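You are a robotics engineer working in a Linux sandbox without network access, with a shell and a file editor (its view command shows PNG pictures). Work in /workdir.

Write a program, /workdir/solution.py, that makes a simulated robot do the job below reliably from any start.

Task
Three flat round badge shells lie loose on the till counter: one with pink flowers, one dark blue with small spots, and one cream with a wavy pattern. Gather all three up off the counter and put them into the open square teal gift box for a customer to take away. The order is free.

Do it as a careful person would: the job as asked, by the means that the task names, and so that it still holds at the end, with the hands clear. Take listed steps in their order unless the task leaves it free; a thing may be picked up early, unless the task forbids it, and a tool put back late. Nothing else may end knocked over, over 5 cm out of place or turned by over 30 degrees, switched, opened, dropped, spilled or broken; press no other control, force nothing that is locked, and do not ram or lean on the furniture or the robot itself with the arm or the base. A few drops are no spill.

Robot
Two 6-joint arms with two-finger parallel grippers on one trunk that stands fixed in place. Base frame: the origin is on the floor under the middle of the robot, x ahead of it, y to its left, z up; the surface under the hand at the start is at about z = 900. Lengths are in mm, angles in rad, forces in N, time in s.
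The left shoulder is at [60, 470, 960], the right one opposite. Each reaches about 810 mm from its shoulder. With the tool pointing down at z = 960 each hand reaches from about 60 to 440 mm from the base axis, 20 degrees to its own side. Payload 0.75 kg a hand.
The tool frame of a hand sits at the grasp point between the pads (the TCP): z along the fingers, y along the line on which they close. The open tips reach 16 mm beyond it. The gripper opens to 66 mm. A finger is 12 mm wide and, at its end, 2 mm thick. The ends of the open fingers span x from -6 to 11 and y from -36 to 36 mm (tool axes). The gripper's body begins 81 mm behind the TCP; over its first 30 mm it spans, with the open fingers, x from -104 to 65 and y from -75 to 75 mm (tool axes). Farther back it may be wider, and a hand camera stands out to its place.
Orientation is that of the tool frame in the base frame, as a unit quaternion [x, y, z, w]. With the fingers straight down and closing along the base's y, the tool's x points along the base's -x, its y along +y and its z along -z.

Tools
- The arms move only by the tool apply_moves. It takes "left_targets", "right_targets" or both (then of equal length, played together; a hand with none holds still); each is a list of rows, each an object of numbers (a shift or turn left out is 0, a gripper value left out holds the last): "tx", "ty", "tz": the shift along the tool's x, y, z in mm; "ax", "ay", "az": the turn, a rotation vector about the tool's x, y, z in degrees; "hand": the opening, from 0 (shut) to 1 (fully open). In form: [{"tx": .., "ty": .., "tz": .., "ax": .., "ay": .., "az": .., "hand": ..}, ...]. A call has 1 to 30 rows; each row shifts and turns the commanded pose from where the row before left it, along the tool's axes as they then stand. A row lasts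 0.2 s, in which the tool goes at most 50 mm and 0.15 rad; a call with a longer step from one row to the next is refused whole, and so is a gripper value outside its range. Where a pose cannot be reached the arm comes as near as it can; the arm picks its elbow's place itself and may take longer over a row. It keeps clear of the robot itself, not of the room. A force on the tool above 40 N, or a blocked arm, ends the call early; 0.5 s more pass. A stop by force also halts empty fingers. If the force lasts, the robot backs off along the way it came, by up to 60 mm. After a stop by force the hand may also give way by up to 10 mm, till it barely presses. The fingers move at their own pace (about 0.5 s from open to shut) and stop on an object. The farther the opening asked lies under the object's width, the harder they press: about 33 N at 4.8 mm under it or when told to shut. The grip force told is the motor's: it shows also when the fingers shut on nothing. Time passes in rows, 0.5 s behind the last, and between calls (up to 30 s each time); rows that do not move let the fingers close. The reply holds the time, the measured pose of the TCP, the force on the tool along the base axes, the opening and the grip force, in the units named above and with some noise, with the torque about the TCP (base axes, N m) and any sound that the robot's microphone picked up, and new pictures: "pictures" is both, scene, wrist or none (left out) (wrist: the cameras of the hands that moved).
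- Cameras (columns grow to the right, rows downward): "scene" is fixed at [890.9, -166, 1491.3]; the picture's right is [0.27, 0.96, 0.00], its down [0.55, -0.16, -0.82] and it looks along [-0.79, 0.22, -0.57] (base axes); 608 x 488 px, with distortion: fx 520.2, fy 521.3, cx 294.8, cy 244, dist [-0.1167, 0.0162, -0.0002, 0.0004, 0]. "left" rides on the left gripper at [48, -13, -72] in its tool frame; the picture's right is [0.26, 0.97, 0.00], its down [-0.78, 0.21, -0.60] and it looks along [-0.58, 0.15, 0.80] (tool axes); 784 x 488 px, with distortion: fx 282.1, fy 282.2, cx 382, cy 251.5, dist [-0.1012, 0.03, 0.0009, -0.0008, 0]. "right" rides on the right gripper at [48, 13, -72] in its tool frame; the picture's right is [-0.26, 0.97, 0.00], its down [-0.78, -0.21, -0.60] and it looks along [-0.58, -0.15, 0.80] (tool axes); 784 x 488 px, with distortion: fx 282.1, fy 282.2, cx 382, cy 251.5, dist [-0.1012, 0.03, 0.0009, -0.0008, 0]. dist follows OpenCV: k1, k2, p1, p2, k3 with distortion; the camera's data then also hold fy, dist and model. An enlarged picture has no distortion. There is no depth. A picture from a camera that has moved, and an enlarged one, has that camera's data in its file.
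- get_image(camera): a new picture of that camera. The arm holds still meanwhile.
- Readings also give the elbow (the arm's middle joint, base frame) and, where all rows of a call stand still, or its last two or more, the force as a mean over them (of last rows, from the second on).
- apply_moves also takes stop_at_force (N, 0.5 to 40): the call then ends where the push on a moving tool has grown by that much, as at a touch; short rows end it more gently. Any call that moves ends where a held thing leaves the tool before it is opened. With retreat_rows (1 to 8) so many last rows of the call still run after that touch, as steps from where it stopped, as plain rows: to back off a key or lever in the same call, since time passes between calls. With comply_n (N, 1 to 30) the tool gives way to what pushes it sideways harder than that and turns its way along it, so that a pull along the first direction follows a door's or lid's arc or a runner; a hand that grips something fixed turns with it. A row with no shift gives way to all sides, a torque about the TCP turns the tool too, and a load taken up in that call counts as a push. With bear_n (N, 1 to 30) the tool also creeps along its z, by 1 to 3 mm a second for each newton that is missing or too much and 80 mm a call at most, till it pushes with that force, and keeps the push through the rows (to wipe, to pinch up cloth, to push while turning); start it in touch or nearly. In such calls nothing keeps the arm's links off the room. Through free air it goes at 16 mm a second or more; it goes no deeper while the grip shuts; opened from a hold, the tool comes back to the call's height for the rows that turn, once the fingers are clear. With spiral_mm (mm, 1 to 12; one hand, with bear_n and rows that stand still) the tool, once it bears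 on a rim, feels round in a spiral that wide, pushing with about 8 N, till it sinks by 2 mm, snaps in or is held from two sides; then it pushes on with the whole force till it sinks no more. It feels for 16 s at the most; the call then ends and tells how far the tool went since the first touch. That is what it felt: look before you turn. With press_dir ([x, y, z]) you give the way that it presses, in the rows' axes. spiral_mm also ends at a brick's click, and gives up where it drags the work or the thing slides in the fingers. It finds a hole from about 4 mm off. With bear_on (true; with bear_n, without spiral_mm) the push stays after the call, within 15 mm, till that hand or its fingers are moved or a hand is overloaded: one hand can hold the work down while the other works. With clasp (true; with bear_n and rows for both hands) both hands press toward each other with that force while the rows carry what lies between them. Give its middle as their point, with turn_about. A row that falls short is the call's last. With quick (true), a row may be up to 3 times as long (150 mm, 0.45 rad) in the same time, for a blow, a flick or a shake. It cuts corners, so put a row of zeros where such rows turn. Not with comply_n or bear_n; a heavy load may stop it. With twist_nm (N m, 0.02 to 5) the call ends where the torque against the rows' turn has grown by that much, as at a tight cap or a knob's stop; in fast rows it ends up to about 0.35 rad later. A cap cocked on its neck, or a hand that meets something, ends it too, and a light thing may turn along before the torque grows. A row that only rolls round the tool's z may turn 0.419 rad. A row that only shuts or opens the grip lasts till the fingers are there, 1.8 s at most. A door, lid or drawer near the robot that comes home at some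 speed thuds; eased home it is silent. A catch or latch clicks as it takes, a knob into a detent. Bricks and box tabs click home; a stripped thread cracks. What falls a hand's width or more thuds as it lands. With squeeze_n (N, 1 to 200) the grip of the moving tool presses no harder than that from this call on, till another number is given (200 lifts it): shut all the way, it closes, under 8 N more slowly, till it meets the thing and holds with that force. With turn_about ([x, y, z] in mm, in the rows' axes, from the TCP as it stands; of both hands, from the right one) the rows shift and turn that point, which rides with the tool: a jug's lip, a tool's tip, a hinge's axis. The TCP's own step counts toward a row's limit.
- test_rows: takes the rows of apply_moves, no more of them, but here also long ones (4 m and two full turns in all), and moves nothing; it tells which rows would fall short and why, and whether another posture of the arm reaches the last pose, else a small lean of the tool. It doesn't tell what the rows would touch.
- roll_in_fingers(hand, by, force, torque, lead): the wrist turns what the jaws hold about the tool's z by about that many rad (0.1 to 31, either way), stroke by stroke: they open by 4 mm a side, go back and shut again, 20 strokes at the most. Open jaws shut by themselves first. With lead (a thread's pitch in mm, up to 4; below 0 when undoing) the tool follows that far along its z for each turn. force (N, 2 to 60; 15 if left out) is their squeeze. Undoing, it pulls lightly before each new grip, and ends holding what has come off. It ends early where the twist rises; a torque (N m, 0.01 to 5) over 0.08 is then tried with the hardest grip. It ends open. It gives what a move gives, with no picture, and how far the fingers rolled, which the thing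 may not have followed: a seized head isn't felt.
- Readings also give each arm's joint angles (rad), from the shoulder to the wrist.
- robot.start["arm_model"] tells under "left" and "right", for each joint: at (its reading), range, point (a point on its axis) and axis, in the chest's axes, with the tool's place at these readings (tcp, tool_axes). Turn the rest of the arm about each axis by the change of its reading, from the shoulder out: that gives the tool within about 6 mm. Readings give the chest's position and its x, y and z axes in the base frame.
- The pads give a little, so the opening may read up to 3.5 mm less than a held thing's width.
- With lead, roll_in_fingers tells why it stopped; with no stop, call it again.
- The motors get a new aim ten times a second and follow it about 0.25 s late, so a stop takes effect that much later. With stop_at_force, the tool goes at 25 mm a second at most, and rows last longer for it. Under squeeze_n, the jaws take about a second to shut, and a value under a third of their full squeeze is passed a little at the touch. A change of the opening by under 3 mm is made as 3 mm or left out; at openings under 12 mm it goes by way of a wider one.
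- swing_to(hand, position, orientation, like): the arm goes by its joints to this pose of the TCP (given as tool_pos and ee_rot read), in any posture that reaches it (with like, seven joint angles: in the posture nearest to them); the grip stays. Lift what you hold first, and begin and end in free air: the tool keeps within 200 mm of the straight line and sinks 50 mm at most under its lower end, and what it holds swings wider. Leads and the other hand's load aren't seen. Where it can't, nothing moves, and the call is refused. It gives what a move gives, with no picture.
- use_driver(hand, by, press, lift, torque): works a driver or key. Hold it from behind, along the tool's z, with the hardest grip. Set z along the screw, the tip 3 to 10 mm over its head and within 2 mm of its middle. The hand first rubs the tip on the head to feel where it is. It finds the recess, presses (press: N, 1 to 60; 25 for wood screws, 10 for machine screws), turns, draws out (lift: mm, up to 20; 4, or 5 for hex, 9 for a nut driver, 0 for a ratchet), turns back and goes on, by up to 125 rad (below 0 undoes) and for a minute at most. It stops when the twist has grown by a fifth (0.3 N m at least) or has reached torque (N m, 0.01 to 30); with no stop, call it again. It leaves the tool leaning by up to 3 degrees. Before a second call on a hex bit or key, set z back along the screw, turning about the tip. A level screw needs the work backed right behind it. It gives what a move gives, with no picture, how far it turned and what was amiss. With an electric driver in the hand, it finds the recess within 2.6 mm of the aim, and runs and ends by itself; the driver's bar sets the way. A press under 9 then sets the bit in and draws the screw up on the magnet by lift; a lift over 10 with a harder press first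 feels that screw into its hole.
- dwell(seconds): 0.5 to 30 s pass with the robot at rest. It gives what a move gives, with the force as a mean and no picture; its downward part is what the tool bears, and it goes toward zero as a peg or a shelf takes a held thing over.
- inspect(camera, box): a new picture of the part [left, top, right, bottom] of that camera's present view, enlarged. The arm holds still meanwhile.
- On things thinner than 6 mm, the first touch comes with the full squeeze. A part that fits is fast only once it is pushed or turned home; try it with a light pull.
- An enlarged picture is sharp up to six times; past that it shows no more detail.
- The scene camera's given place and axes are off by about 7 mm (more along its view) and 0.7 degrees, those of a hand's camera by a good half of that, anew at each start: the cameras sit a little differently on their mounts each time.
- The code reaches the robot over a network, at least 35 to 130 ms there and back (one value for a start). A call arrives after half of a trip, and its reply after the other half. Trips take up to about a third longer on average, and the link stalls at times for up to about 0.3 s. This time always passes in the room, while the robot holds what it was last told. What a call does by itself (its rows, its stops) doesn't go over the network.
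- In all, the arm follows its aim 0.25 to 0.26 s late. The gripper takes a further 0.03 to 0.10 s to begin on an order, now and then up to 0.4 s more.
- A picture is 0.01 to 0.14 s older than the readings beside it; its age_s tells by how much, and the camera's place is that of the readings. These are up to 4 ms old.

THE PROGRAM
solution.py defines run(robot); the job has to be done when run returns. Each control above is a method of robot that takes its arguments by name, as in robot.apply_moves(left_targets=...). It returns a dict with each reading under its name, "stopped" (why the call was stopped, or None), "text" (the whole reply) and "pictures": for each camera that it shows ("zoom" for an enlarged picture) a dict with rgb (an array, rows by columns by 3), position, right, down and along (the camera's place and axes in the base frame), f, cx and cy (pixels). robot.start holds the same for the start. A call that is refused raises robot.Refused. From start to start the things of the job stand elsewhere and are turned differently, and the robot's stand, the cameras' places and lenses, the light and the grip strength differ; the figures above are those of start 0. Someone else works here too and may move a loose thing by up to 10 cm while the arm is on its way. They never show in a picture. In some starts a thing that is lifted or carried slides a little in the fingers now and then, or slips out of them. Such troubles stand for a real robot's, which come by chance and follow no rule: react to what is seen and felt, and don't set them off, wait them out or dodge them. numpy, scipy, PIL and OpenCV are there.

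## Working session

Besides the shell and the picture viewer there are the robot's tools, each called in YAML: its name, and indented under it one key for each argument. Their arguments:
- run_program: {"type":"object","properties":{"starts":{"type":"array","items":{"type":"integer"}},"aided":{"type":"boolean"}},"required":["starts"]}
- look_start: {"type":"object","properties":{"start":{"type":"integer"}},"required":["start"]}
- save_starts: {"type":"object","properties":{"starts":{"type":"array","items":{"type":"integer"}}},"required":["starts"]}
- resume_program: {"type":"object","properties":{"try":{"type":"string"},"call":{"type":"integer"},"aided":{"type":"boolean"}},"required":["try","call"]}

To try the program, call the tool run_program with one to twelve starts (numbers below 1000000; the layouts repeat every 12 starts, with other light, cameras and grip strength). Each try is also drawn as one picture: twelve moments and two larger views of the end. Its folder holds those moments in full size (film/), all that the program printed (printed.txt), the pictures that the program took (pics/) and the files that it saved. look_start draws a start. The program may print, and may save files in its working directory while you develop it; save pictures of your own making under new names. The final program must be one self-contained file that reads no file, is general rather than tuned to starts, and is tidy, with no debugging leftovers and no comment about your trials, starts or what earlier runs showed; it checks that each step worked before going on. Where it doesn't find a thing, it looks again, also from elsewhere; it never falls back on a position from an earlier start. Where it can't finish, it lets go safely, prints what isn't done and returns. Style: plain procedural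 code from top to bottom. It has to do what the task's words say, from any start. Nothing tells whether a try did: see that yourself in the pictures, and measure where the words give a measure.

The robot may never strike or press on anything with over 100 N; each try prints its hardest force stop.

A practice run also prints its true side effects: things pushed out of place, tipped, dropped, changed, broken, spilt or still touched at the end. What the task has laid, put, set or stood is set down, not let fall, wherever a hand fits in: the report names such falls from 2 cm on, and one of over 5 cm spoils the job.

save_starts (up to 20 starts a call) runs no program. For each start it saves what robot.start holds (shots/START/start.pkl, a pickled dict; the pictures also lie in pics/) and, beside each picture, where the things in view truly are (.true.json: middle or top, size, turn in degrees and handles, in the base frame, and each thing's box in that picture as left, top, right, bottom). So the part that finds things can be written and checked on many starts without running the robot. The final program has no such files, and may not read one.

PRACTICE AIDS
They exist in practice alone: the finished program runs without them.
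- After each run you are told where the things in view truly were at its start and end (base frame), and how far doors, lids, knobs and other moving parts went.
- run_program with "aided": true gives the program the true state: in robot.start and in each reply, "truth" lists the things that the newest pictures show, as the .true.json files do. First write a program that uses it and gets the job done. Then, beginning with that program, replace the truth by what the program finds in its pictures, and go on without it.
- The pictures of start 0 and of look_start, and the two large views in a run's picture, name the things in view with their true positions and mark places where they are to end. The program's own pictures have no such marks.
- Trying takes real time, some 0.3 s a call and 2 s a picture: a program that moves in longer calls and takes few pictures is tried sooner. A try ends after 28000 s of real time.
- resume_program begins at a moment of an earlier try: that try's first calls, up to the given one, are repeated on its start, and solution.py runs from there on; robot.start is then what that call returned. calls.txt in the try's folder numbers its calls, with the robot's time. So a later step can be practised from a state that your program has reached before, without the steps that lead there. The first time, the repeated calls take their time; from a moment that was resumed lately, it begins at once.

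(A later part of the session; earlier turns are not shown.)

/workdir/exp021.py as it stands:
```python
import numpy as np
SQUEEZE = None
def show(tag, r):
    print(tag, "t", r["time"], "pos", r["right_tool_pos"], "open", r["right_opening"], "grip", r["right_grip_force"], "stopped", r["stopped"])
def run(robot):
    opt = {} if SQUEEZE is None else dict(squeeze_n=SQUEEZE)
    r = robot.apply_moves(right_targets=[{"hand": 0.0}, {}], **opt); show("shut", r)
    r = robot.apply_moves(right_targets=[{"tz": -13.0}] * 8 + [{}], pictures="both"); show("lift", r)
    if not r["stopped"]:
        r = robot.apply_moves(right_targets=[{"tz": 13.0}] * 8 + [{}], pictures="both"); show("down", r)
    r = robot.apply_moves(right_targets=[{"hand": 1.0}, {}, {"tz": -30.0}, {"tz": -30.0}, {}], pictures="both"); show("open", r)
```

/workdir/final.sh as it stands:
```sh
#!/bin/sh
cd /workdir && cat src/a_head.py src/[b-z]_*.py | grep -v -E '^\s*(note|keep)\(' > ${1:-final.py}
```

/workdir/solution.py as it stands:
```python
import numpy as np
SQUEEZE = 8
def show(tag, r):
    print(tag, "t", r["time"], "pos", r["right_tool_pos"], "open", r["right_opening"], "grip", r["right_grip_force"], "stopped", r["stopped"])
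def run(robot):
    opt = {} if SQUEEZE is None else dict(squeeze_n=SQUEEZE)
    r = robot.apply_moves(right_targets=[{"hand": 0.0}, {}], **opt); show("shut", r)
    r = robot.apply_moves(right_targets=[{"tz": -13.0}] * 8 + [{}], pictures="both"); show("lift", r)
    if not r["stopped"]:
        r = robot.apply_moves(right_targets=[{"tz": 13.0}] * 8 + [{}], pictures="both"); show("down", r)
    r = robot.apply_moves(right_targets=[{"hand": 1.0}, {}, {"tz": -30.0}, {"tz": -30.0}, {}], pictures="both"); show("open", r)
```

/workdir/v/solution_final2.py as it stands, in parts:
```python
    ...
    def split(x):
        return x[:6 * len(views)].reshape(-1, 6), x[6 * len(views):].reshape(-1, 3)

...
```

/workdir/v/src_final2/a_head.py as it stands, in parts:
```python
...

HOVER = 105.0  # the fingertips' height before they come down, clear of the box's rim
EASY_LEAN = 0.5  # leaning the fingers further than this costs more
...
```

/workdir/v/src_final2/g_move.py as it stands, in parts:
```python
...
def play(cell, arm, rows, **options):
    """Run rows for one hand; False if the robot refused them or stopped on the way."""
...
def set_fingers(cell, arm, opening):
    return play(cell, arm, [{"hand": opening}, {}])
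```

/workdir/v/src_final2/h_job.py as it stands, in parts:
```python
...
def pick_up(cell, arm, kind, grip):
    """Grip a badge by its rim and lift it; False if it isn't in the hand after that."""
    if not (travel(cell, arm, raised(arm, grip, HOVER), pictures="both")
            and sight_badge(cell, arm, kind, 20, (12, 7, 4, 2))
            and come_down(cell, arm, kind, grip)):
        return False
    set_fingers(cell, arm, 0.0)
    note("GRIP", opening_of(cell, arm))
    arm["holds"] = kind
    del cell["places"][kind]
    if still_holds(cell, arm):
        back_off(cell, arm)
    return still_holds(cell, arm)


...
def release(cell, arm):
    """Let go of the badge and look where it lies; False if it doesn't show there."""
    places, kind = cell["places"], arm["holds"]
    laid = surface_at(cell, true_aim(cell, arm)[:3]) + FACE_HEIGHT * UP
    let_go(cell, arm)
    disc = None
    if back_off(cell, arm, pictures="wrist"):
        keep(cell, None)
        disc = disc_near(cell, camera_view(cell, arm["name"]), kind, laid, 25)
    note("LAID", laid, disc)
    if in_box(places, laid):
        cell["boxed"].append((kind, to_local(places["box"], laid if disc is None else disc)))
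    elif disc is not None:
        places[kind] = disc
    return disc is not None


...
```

resume_program:
  try: "runs/020_start224"
  call: 16

```text
start 224: the program ran to its end; ended at 48 s after 3 calls; force stops 0; side effects: badge was dropped, not set down; picture: runs/021_start224/film.png
truly, at the start (base frame, mm): badge blank middle [291.0, 23.0, 903.0], turned -7.0 degrees; open gift box middle [326.0, -140.0, 940.0], turned -154.0 degrees; badge blank middle [410.0, 27.0, 903.0], turned 179.0 degrees; badge blank middle [470.0, 40.0, 903.0], turned -90.0 degrees; paper carrier bag middle [380.0, -320.0, 1016.0]; order card middle [300.0, 260.0, 900.0], turned -90.0 degrees; receipt printer lid middle [545.0, 205.0, 1004.0], turned to -0.0 degrees (shut 0.0, open 95.0); receipt printer middle [493.0, 170.0, 939.0], turned -90.0 degrees; pen middle [520.0, -200.0, 905.0], turned -78.0 degrees; gift card middle [287.0, 420.0, 930.0], turned -90.0 degrees; gift card middle [264.0, 420.0, 930.0], turned -90.0 degrees; gift card holder middle [275.0, 420.0, 911.0], turned -90.0 degrees; card terminal middle [430.0, 420.0, 935.0], turned -90.0 degrees; till roll middle [650.0, 0.0, 928.0], turned -90.0 degrees
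truly, at the end (base frame, mm): badge blank middle [218.0, 52.0, 49.0], turned -175.0 degrees; open gift box middle [326.0, -140.0, 940.0], turned -154.0 degrees; badge blank middle [410.0, 27.0, 903.0], turned 179.0 degrees; badge blank middle [470.0, 40.0, 903.0], turned -90.0 degrees; order card middle [300.0, 260.0, 900.0], turned -90.0 degrees; gift card middle [264.0, 420.0, 930.0], turned -90.0 degrees; gift card middle [287.0, 420.0, 930.0], turned -90.0 degrees; receipt printer lid middle [545.0, 205.0, 1004.0], turned to -0.0 degrees (shut 0.0, open 95.0); gift card holder middle [275.0, 420.0, 911.0], turned -90.0 degrees; receipt printer middle [493.0, 170.0, 939.0], turned -90.0 degrees; pen middle [520.0, -200.0, 905.0], turned -78.0 degrees; paper carrier bag middle [380.0, -320.0, 1016.0]; till rolls drawer middle [420.0, -100.0, 735.0], slid to 0.0 (shut 0.0, open 390.0); till roll middle [650.0, 0.0, 928.0], turned -90.0 degrees; card terminal middle [430.0, 420.0, 935.0], turned -90.0 degrees
truly, parts that move: receipt printer lid turns from 0 (shut) to 95 (open) degrees: -0 at the start, -0 to -0 on the way, -0 at the end; till rolls drawer slides from 0 (shut) to 390 (open) mm: 0 at the start, 0 to 0 on the way, 0 at the end; string drawer slides from 0 (shut) to 390 (open) mm: 0 at the start, 0 to 0 on the way, 0 at the end
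shut t 43.6 pos [292.2, 24.3, 920.2] open 55.8 grip 31.3 stopped None
lift t 46.1 pos [291.5, 16.8, 1007.7] open 0.0 grip 18.3 stopped stopped in row 9 (right hand): the held thing left the tool; the commanded pose is now the measured one
open t 47.9 pos [289.5, 12.6, 1065.2] open 65.9 grip 0.0 stopped None
```

```bash
cd /workdir && ls runs | tail -3 && cmp solution.py exp021.py && sed 's/^SQUEEZE = None/SQUEEZE = 8/' exp021.py > solution.py && head -3 solution.py
```

```text
020_start234
020_start235
021_start224
import numpy as np
SQUEEZE = 8
def show(tag, r):
```

resume_program:
  try: "runs/020_start224"
  call: 16

```text
start 224: the program ran to its end; ended at 50 s after 4 calls; force stops 0; side effects: none; picture: runs/022_start224/film.png
truly, at the start (base frame, mm): badge blank middle [291.0, 23.0, 903.0], turned -7.0 degrees; open gift box middle [326.0, -140.0, 940.0], turned -154.0 degrees; badge blank middle [410.0, 27.0, 903.0], turned 179.0 degrees; badge blank middle [470.0, 40.0, 903.0], turned -90.0 degrees; paper carrier bag middle [380.0, -320.0, 1016.0]; order card middle [300.0, 260.0, 900.0], turned -90.0 degrees; receipt printer lid middle [545.0, 205.0, 1004.0], turned to -0.0 degrees (shut 0.0, open 95.0); receipt printer middle [493.0, 170.0, 939.0], turned -90.0 degrees; pen middle [520.0, -200.0, 905.0], turned -78.0 degrees; gift card middle [287.0, 420.0, 930.0], turned -90.0 degrees; gift card middle [264.0, 420.0, 930.0], turned -90.0 degrees; gift card holder middle [275.0, 420.0, 911.0], turned -90.0 degrees; card terminal middle [430.0, 420.0, 935.0], turned -90.0 degrees; till roll middle [650.0, 0.0, 928.0], turned -90.0 degrees
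truly, at the end (base frame, mm): badge blank middle [292.0, 23.0, 903.0], turned -7.0 degrees; open gift box middle [326.0, -140.0, 940.0], turned -154.0 degrees; badge blank middle [410.0, 27.0, 903.0], turned 179.0 degrees; badge blank middle [470.0, 40.0, 903.0], turned -90.0 degrees; order card middle [300.0, 260.0, 900.0], turned -90.0 degrees; till rolls drawer middle [420.0, -100.0, 735.0], slid to 0.0 (shut 0.0, open 390.0); receipt printer middle [493.0, 170.0, 939.0], turned -90.0 degrees; gift card middle [264.0, 420.0, 930.0], turned -90.0 degrees; receipt printer lid middle [545.0, 205.0, 1004.0], turned to -0.0 degrees (shut 0.0, open 95.0); gift card middle [287.0, 420.0, 930.0], turned -90.0 degrees; pen middle [520.0, -200.0, 905.0], turned -78.0 degrees; gift card holder middle [275.0, 420.0, 911.0], turned -90.0 degrees; paper carrier bag middle [380.0, -320.0, 1016.0]; till roll middle [650.0, 0.0, 928.0], turned -90.0 degrees; card terminal middle [430.0, 420.0, 935.0], turned -90.0 degrees; receipt printer cord middle [712.0, 113.0, 917.0]
truly, parts that move: receipt printer lid turns from 0 (shut) to 95 (open) degrees: -0 at the start, -0 to -0 on the way, -0 at the end; till rolls drawer slides from 0 (shut) to 390 (open) mm: 0 at the start, 0 to 0 on the way, 0 at the end; string drawer slides from 0 (shut) to 390 (open) mm: 0 at the start, 0 to 0 on the way, 0 at the end
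shut t 43.6 pos [292.2, 24.3, 920.2] open 56.6 grip 9.9 stopped None
lift t 45.9 pos [290.3, 17.1, 1009.3] open 56.6 grip 9.8 stopped None
down t 48.3 pos [292.5, 24.8, 920.8] open 56.6 grip 9.6 stopped None
open t 50.3 pos [290.0, 20.2, 959.4] open 65.9 grip 0.0 stopped None
```

```bash
cd /workdir && diff -r src v/src_final2 && python3 - <<'E'
import re
p='src/a_head.py'; s=open(p).read()
old='HOVER = 105.0  # the fingertips'
assert s.count(old)==1
s=s.replace(old,'SQUEEZE = 10.0  # in N: ample for a light shell, and gentle on its rim\n'+old)
open(p,'w').write(s)
p='src/g_move.py'; s=open(p).read()
old='    return play(cell, arm, [{"hand": opening}, {}])'
assert s.count(old)==1
s=s.replace(old,'    return play(cell, arm, [{"hand": opening}, {}], squeeze_n=SQUEEZE)')
open(p,'w').write(s)
E
sed -i 's/note("GRIP", opening_of(cell, arm))/note("GRIP", opening_of(cell, arm), cell["reply"][arm["name"] + "_grip_force"])/; s/note("LAID", laid, disc)/note("LAID", laid, disc, opening_of(cell, arm))/' src/h_job.py
./build.sh solution.py && python3 -m py_compile solution.py && grep -n SQUEEZE solution.py
```

```text
82:SQUEEZE = 10.0  # in N: ample for a light shell, and gentle on its rim
1177:    return play(cell, arm, [{"hand": opening}, {}], squeeze_n=SQUEEZE)
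```

run_program:
  starts: [214,216,222,224,104,105]
  aided: false

```text
start 214: the program ran to its end; ended at 187 s after 74 calls; force stops 0; side effects: none; picture: runs/023_start214/film.png
truly, at the start (base frame, mm): badge blank middle [355.0, 175.0, 903.0], turned 17.0 degrees; open gift box middle [358.0, -78.0, 940.0], turned 98.0 degrees; badge blank middle [440.0, 110.0, 903.0], turned -90.0 degrees; badge blank middle [520.0, 90.0, 903.0], turned -90.0 degrees; paper carrier bag middle [430.0, -270.0, 1016.0]; order card middle [350.0, 310.0, 900.0], turned -90.0 degrees; gift card middle [314.0, 470.0, 930.0], turned -90.0 degrees; gift card middle [336.0, 470.0, 930.0], turned -90.0 degrees; receipt printer lid middle [595.0, 255.0, 1004.0], turned to -0.0 degrees (shut 0.0, open 95.0); gift card holder middle [325.0, 470.0, 911.0], turned -90.0 degrees; receipt printer middle [543.0, 220.0, 939.0], turned -90.0 degrees; card terminal middle [480.0, 470.0, 935.0], turned -90.0 degrees
truly, at the end (base frame, mm): badge blank middle [363.0, -118.0, 907.0], turned -18.0 degrees; open gift box middle [358.0, -77.0, 940.0], turned 98.0 degrees; badge blank middle [352.0, -45.0, 907.0], turned -71.0 degrees; badge blank middle [358.0, -92.0, 914.0], turned 179.0 degrees; paper carrier bag middle [430.0, -270.0, 1016.0]; order card middle [350.0, 310.0, 900.0], turned -90.0 degrees; receipt printer lid middle [595.0, 255.0, 1004.0], turned to -0.0 degrees (shut 0.0, open 95.0); gift card middle [314.0, 470.0, 930.0], turned -90.0 degrees; gift card middle [336.0, 470.0, 930.0], turned -90.0 degrees; gift card holder middle [325.0, 470.0, 911.0], turned -90.0 degrees; pen middle [570.0, -150.0, 905.0], turned -78.0 degrees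; receipt printer middle [543.0, 220.0, 939.0], turned -90.0 degrees
truly, parts that move: receipt printer lid turns from 0 (shut) to 95 (open) degrees: -0 at the start, -0 to -0 on the way, -0 at the end; till rolls drawer slides from 0 (shut) to 390 (open) mm: 0 at the start, 0 to 0 on the way, 0 at the end; string drawer slides from 0 (shut) to 390 (open) mm: 0 at the start, 0 to 0 on the way, 0 at the end
All three badge shells lie in the gift box.

start 216: the program ran to its end; ended at 194 s after 75 calls; force stops 0; side effects: none; picture: runs/023_start216/film.png
truly, at the start (base frame, mm): badge blank middle [287.0, 71.0, 903.0], turned 157.0 degrees; open gift box middle [325.0, -92.0, 940.0], turned 11.0 degrees; badge blank middle [390.0, 60.0, 903.0], turned -90.0 degrees; badge blank middle [470.0, 40.0, 903.0], turned -90.0 degrees; paper carrier bag middle [380.0, -320.0, 1016.0]; order card middle [300.0, 260.0, 900.0], turned -90.0 degrees; receipt printer lid middle [545.0, 205.0, 1004.0], turned to -0.0 degrees (shut 0.0, open 95.0); gift card middle [264.0, 420.0, 930.0], turned -90.0 degrees; gift card middle [286.0, 420.0, 930.0], turned -90.0 degrees; receipt printer middle [493.0, 170.0, 939.0], turned -90.0 degrees; gift card holder middle [275.0, 420.0, 911.0], turned -90.0 degrees; card terminal middle [430.0, 420.0, 935.0], turned -90.0 degrees; pen middle [520.0, -200.0, 905.0], turned -78.0 degrees
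truly, at the end (base frame, mm): badge blank middle [362.0, -85.0, 907.0], turned 103.0 degrees; open gift box middle [325.0, -92.0, 940.0], turned 11.0 degrees; badge blank middle [312.0, -54.0, 907.0], turned -63.0 degrees; badge blank middle [288.0, -100.0, 911.0], turned -87.0 degrees; paper carrier bag middle [380.0, -320.0, 1016.0]; order card middle [300.0, 260.0, 900.0], turned -90.0 degrees; receipt printer lid middle [545.0, 205.0, 1004.0], turned to -0.0 degrees (shut 0.0, open 95.0); gift card middle [264.0, 420.0, 930.0], turned -90.0 degrees; gift card middle [286.0, 420.0, 930.0], turned -90.0 degrees; pen middle [520.0, -200.0, 905.0], turned -78.0 degrees; gift card holder middle [275.0, 420.0, 911.0], turned -90.0 degrees; receipt printer middle [493.0, 170.0, 939.0], turned -90.0 degrees; card terminal middle [430.0, 420.0, 935.0], turned -90.0 degrees
truly, parts that move: receipt printer lid turns from 0 (shut) to 95 (open) degrees: -0 at the start, -0 to -0 on the way, -0 at the end; till rolls drawer slides from 0 (shut) to 390 (open) mm: 0 at the start, 0 to 0 on the way, 0 at the end; string drawer slides from 0 (shut) to 390 (open) mm: 0 at the start, 0 to 0 on the way, 0 at the end; till cash key slides from 0 (shut) to 5 (open) mm: -0 at the start, -0 to -0 on the way, -0 at the end
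All three badge shells lie in the gift box.

start 222: the program ran to its end; ended at 141 s after 58 calls; force stops 0; side effects: none; picture: runs/023_start222/film.png
truly, at the start (base frame, mm): badge blank middle [352.0, -15.0, 903.0], turned 8.0 degrees; open gift box middle [299.0, -154.0, 940.0], turned -94.0 degrees; badge blank middle [390.0, 60.0, 903.0], turned -90.0 degrees; badge blank middle [473.0, -52.0, 903.0], turned 110.0 degrees; gift card middle [287.0, 420.0, 930.0], turned -90.0 degrees; gift card middle [264.0, 420.0, 930.0], turned -90.0 degrees; gift card holder middle [275.0, 420.0, 911.0], turned -90.0 degrees; till cash key middle [350.0, 700.0, 1046.0], slid to -0.0 (shut 0.0, open 5.0); card terminal middle [430.0, 420.0, 935.0], turned -90.0 degrees; paper carrier bag middle [380.0, -320.0, 1016.0]; till no sale key middle [445.0, 700.0, 1046.0], slid to -0.0 (shut 0.0, open 5.0); till card key middle [350.0, 770.0, 1046.0], slid to -0.0 (shut 0.0, open 5.0); order card middle [300.0, 260.0, 900.0], turned -90.0 degrees; till void key middle [445.0, 770.0, 1046.0], slid to -0.0 (shut 0.0, open 5.0); pen middle [520.0, -200.0, 905.0], turned -78.0 degrees; receipt printer lid middle [545.0, 205.0, 1004.0], turned to -0.0 degrees (shut 0.0, open 95.0)
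truly, at the end (base frame, mm): badge blank middle [264.0, -150.0, 911.0], turned -49.0 degrees; open gift box middle [298.0, -155.0, 940.0], turned -94.0 degrees; badge blank middle [299.0, -115.0, 907.0], turned -60.0 degrees; badge blank middle [332.0, -156.0, 911.0], turned 99.0 degrees; order card middle [300.0, 260.0, 900.0], turned -90.0 degrees; paper carrier bag middle [380.0, -320.0, 1016.0]; receipt printer lid middle [545.0, 205.0, 1004.0], turned to -0.0 degrees (shut 0.0, open 95.0); gift card middle [264.0, 420.0, 930.0], turned -90.0 degrees; gift card middle [287.0, 420.0, 930.0], turned -90.0 degrees; gift card holder middle [275.0, 420.0, 911.0], turned -90.0 degrees; receipt printer middle [493.0, 170.0, 939.0], turned -90.0 degrees; pen middle [520.0, -200.0, 905.0], turned -78.0 degrees; card terminal middle [430.0, 420.0, 935.0], turned -90.0 degrees
truly, parts that move: till cash key slides from 0 (shut) to 5 (open) mm: -0 at the start, -0 to -0 on the way, -0 at the end; till no sale key slides from 0 (shut) to 5 (open) mm: -0 at the start, -0 to -0 on the way, -0 at the end; till card key slides from 0 (shut) to 5 (open) mm: -0 at the start, -0 to -0 on the way, -0 at the end; till void key slides from 0 (shut) to 5 (open) mm: -0 at the start, -0 to -0 on the way, -0 at the end; receipt printer lid turns from 0 (shut) to 95 (open) degrees: -0 at the start, -0 to -0 on the way, -0 at the end; till rolls drawer slides from 0 (shut) to 390 (open) mm: 0 at the start, 0 to 0 on the way, 0 at the end; string drawer slides from 0 (shut) to 390 (open) mm: 0 at the start, 0 to 0 on the way, 0 at the end
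All three badge shells lie in the gift box.

start 224: the program ran to its end; ended at 1007 s after 359 calls; force stops 0; side effects: none; picture: runs/023_start224/film.png
truly, at the start (base frame, mm): badge blank middle [291.0, 23.0, 903.0], turned -7.0 degrees; open gift box middle [326.0, -140.0, 940.0], turned -154.0 degrees; badge blank middle [410.0, 27.0, 903.0], turned 179.0 degrees; badge blank middle [470.0, 40.0, 903.0], turned -90.0 degrees; paper carrier bag middle [380.0, -320.0, 1016.0]; order card middle [300.0, 260.0, 900.0], turned -90.0 degrees; receipt printer lid middle [545.0, 205.0, 1004.0], turned to -0.0 degrees (shut 0.0, open 95.0); receipt printer middle [493.0, 170.0, 939.0], turned -90.0 degrees; pen middle [520.0, -200.0, 905.0], turned -78.0 degrees; gift card middle [287.0, 420.0, 930.0], turned -90.0 degrees; gift card middle [264.0, 420.0, 930.0], turned -90.0 degrees; gift card holder middle [275.0, 420.0, 911.0], turned -90.0 degrees; card terminal middle [430.0, 420.0, 935.0], turned -90.0 degrees; till roll middle [650.0, 0.0, 928.0], turned -90.0 degrees
truly, at the end (base frame, mm): badge blank middle [310.0, -40.0, 928.0], turned -6.0 degrees; open gift box middle [326.0, -141.0, 940.0], turned -154.0 degrees; badge blank middle [363.0, -126.0, 907.0], turned -70.0 degrees; badge blank middle [284.0, -152.0, 907.0], turned 35.0 degrees; paper carrier bag middle [380.0, -320.0, 1016.0]; gift card middle [264.0, 420.0, 930.0], turned -90.0 degrees; gift card middle [287.0, 420.0, 930.0], turned -90.0 degrees; gift card holder middle [275.0, 420.0, 911.0], turned -90.0 degrees; order card middle [300.0, 260.0, 900.0], turned -90.0 degrees; card terminal middle [430.0, 420.0, 935.0], turned -90.0 degrees
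truly, parts that move: receipt printer lid turns from 0 (shut) to 95 (open) degrees: -0 at the start, -0 to -0 on the way, -0 at the end; till rolls drawer slides from 0 (shut) to 390 (open) mm: 0 at the start, 0 to 0 on the way, 0 at the end; string drawer slides from 0 (shut) to 390 (open) mm: 0 at the start, 0 to 0 on the way, 0 at the end
Not done: only 2 of the three badge shells are known to be boxed.
Seen outside of the gift box: none

start 104: the program ran to its end; ended at 177 s after 67 calls; force stops 0; side effects: none; picture: runs/023_start104/film.png
truly, at the start (base frame, mm): badge blank middle [291.0, 23.0, 903.0], turned -7.0 degrees; open gift box middle [326.0, -140.0, 940.0], turned -154.0 degrees; badge blank middle [410.0, 27.0, 903.0], turned 179.0 degrees; badge blank middle [470.0, 40.0, 903.0], turned -90.0 degrees; paper carrier bag middle [380.0, -320.0, 1016.0]; order card middle [300.0, 260.0, 900.0], turned -90.0 degrees; receipt printer lid middle [545.0, 205.0, 1004.0], turned to -0.0 degrees (shut 0.0, open 95.0); receipt printer middle [493.0, 170.0, 939.0], turned -90.0 degrees; pen middle [520.0, -200.0, 905.0], turned -78.0 degrees; gift card middle [264.0, 420.0, 930.0], turned -90.0 degrees; gift card middle [287.0, 420.0, 930.0], turned -90.0 degrees; gift card holder middle [275.0, 420.0, 911.0], turned -90.0 degrees; card terminal middle [430.0, 420.0, 935.0], turned -90.0 degrees
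truly, at the end (base frame, mm): badge blank middle [357.0, -123.0, 907.0], turned -57.0 degrees; open gift box middle [326.0, -140.0, 940.0], turned -154.0 degrees; badge blank middle [323.0, -154.0, 912.0], turned -103.0 degrees; badge blank middle [280.0, -165.0, 912.0], turned -112.0 degrees; paper carrier bag middle [380.0, -320.0, 1016.0]; order card middle [300.0, 260.0, 900.0], turned -90.0 degrees; receipt printer lid middle [545.0, 205.0, 1004.0], turned to -0.0 degrees (shut 0.0, open 95.0); gift card middle [264.0, 420.0, 930.0], turned -90.0 degrees; gift card middle [287.0, 420.0, 930.0], turned -90.0 degrees; receipt printer middle [493.0, 170.0, 939.0], turned -90.0 degrees; gift card holder middle [275.0, 420.0, 911.0], turned -90.0 degrees; pen middle [520.0, -200.0, 905.0], turned -78.0 degrees; card terminal middle [430.0, 420.0, 935.0], turned -90.0 degrees
truly, parts that move: receipt printer lid turns from 0 (shut) to 95 (open) degrees: -0 at the start, -0 to -0 on the way, -0 at the end; till rolls drawer slides from 0 (shut) to 390 (open) mm: 0 at the start, 0 to 0 on the way, 0 at the end; string drawer slides from 0 (shut) to 390 (open) mm: 0 at the start, 0 to 0 on the way, 0 at the end
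All three badge shells lie in the gift box.

start 105: the program ran to its end; ended at 359 s after 135 calls; force stops 0; side effects: none; picture: runs/023_start105/film.png
truly, at the start (base frame, mm): badge blank middle [262.0, 178.0, 903.0], turned -89.0 degrees; open gift box middle [339.0, -99.0, 940.0], turned 10.0 degrees; badge blank middle [390.0, 60.0, 903.0], turned -90.0 degrees; badge blank middle [470.0, 40.0, 903.0], turned -90.0 degrees; order card middle [300.0, 260.0, 900.0], turned -90.0 degrees; receipt printer lid middle [545.0, 205.0, 1004.0], turned to -0.0 degrees (shut 0.0, open 95.0); paper carrier bag middle [381.0, -322.0, 1016.0]; gift card middle [287.0, 420.0, 930.0], turned -90.0 degrees; gift card middle [264.0, 420.0, 930.0], turned -90.0 degrees; gift card holder middle [275.0, 420.0, 911.0], turned -90.0 degrees; receipt printer middle [493.0, 170.0, 939.0], turned -90.0 degrees; card terminal middle [430.0, 420.0, 935.0], turned -90.0 degrees; pen middle [520.0, -200.0, 905.0], turned -78.0 degrees
truly, at the end (base frame, mm): badge blank middle [369.0, -94.0, 907.0], turned -145.0 degrees; open gift box middle [337.0, -100.0, 940.0], turned 10.0 degrees; badge blank middle [304.0, -105.0, 907.0], turned -160.0 degrees; badge blank middle [331.0, -64.0, 913.0], turned -1.0 degrees; paper carrier bag middle [381.0, -322.0, 1016.0]; order card middle [300.0, 260.0, 900.0], turned -90.0 degrees; receipt printer lid middle [545.0, 205.0, 1004.0], turned to -0.0 degrees (shut 0.0, open 95.0); gift card middle [264.0, 420.0, 930.0], turned -90.0 degrees; gift card middle [287.0, 420.0, 930.0], turned -90.0 degrees; gift card holder middle [275.0, 420.0, 911.0], turned -90.0 degrees; receipt printer middle [493.0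, 170.0, 939.0], turned -90.0 degrees; pen middle [520.0, -200.0, 905.0], turned -78.0 degrees; card terminal middle [430.0, 420.0, 935.0], turned -90.0 degrees
truly, parts that move: receipt printer lid turns from 0 (shut) to 95 (open) degrees: -0 at the start, -0 to -0 on the way, -0 at the end; till rolls drawer slides from 0 (shut) to 390 (open) mm: 0 at the start, 0 to 0 on the way, 0 at the end; string drawer slides from 0 (shut) to 390 (open) mm: 0 at the start, 0 to 0 on the way, 0 at the end
All three badge shells lie in the gift box.
```

```bash
cd /workdir; for s in 214 216 222 224 104 105; do echo "== $s"; grep -E "^(JOB|GRIP|STOPPED|NOT HELD|LAID|NO |BOX GONE)" runs/023_start$s/notes.txt | cut -c1-75 | sed -E 's/^JOB ([a-z -]+) (left|right).*/\nJOB \1 \2/; s/^LAID.* ([0-9.]+)$/LAID/; s/STOPPED stopped in //' | tr '\n' ' ' | sed 's/ JOB/\n  JOB/g' | head -9; echo; done
```

```text
== 214

  JOB flowered left GRIP 56.4 8.2 LAID 
  JOB dark blue left GRIP 56.4 7.1 LAID 
  JOB dark blue right GRIP 56.4 9.3 LAID 
  JOB cream left GRIP 56.7 7.8 LAID 
== 216

  JOB flowered right GRIP 56.8 9.4 LAID 
  JOB dark blue left GRIP 56.5 8.8 row 8 (left hand): the held thing left the tool; the com NOT HELD 25.5 0.0 
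  JOB dark blue right GRIP 56.8 9.6 LAID 
  JOB cream right GRIP 56.5 8.9 LAID 
== 222

  JOB dark blue right GRIP 56.7 7.7 LAID 
  JOB cream right GRIP 56.7 8.5 LAID 
  JOB flowered right GRIP 56.5 8.5 LAID 
== 224

  JOB flowered right GRIP 56.6 8.4 row 10 (right hand): the held thing left the tool; the c NOT HELD 40.6 0.0 
  JOB dark blue right GRIP 56.6 9.0 row 10 (right hand): the held thing left the tool; the c NOT HELD 34.7 0.2 
  JOB dark blue right GRIP 56.6 8.1 row 4 (right hand): the held thing left the tool; the co NOT HELD 41.7 0.2 
  JOB cream right GRIP 56.6 8.4 row 7 (right hand): the held thing left the tool; the co NOT HELD 35.9 0.0 
  JOB cream left GRIP 56.6 8.7 LAID 
  JOB cream right GRIP 56.6 8.9 LAID 
  JOB flowered right NO DISC 
  JOB flowered right NO DISC 

== 104

  JOB flowered right GRIP 56.7 8.7 LAID 
  JOB dark blue right GRIP 56.7 8.9 row 11 (right hand): the held thing left the tool; the c NOT HELD 27.6 0.1 
  JOB cream right NO DISC 
  JOB cream right GRIP 56.7 9.2 row 4 (right hand): the held thing left the tool; the co NOT HELD 34.3 0.1 
== 105

  JOB flowered right GRIP 56.6 8.8 row 6 (right hand): the held thing left the tool; the co NOT HELD 24.9 0.1 
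  JOB flowered right GRIP 56.3 8.9 LAID 
  JOB dark blue left GRIP 56.8 8.7 LAID 
  JOB dark blue right GRIP 56.3 8.1 LAID 
  JOB cream left NO DISC 
  JOB cream left GRIP 56.3 8.3 row 7 (left hand): the held thing left the tool; the com NOT HELD 32.8 0.0 
  JOB cream left GRIP 56.6 9.3 LAID 
  JOB cream right GRIP 56.6 8.8 LAID 
```

```bash
cd /workdir && cp -r src v/src_023 && rm -r src && cp -r v/src_final2 src && cp v/solution_final2.py solution.py && cmp solution.py runs/020_start235/solution.py && echo restored
cat > events.py <<'E'
import sys,glob,os,numpy as np
from PIL import Image
for d in sorted(glob.glob(f'runs/{sys.argv[1]}_start*')):
    names=[os.path.basename(f)[:-4].split('_') for f in sorted(glob.glob(d+'/pics/*.png'))]
    at={}
    for n,c in names: at.setdefault(int(n),set()).add(c)
    out=[];run=0;last=None
    for n in sorted(at):
        if n==0: continue
        cams=at[n]
        if run and (len(cams)<2 or n!=last+1): out.append(str(run)); run=0
        if cams=={'scene'}: out.append(f'|S{n}|')
        elif len(cams)==2:
            run+=1; last=n
            c=(cams-{'scene'}).pop()
            im=np.asarray(Image.open(f'{d}/pics/{n:03d}_{c}.png').convert('RGB')).astype(float)[330:440,350:430]
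            if (im.max(2)<75).mean()>0.9 and (im[...,1]-im[...,0]).mean()<6: out.append(f'SHUT@{n}{c[0]}')
    print(d[-3:],' '.join(out))
E
python3 events.py 019; echo; python3 events.py 020
```

```text
restored
212 |S6| 5 5 6 5 5 5 |S59|
213 |S6| 5 5 5 5 5 5 5 5 |S77|
214 |S6| 5 1 |S25| 5 5 5 |S58| 5 5 |S81|
215 |S6| 6 5 5 5 5 5 |S59|
216 |S6| 5 5 5 5 5 SHUT@54r 1 |S57|
217 |S6| 5 5 5 5 5 5 5 5 |S77|
218 |S6| SHUT@15r 5 5 5 5 5 5 5 5 |S76|
219 |S6| 5 5 5 5 3 |S48| SHUT@57r 5 5 |S72|
220 |S6| 5 5 5 5 5 5 |S58|
221 |S6| 5 5 5 5 6 5 6 5 |S78|
222 |S6| 2 |S19| 5 5 5 5 5 2 |S67|
223 |S6| 3 |S20| 6 5 5 5 5 5 |S73|

224 |S6| 5 |S26| 5 5 5 5 |S64| |S72| |S81| |S89| |S97| |S105|
225 |S6| 5 5 6 5 5 5 5 5 5 5 |S94|
226 |S6| 2 |S19| 5 5 5 5 |S59| 5 5 |S83|
227 |S6| 2 |S19| 5 SHUT@37r 4 |S42| SHUT@51r 5 1 |S60| 5 SHUT@75r 1 |S78| 5 5 |S100|
228 |S6| 2 |S19| 5 5 5 5 5 5 |S73|
229 |S6| 2 |S19| 5 5 SHUT@47l 5 5 5 5 5 5 |S88|
230 |S6| SHUT@16r 5 5 5 5 5 5 5 5 |S76|
231 |S6| 5 5 5 5 5 5 |S58|
232 |S6| 5 5 5 5 5 5 |S58|
233 |S6| 5 5 2 |S35| 5 5 5 5 |S73|
234 |S6| SHUT@15r 5 5 5 5 5 5 |S58|
235 |S6| 2 |S19| 5 5 5 5 5 |S66| 5 5 |S88|
```

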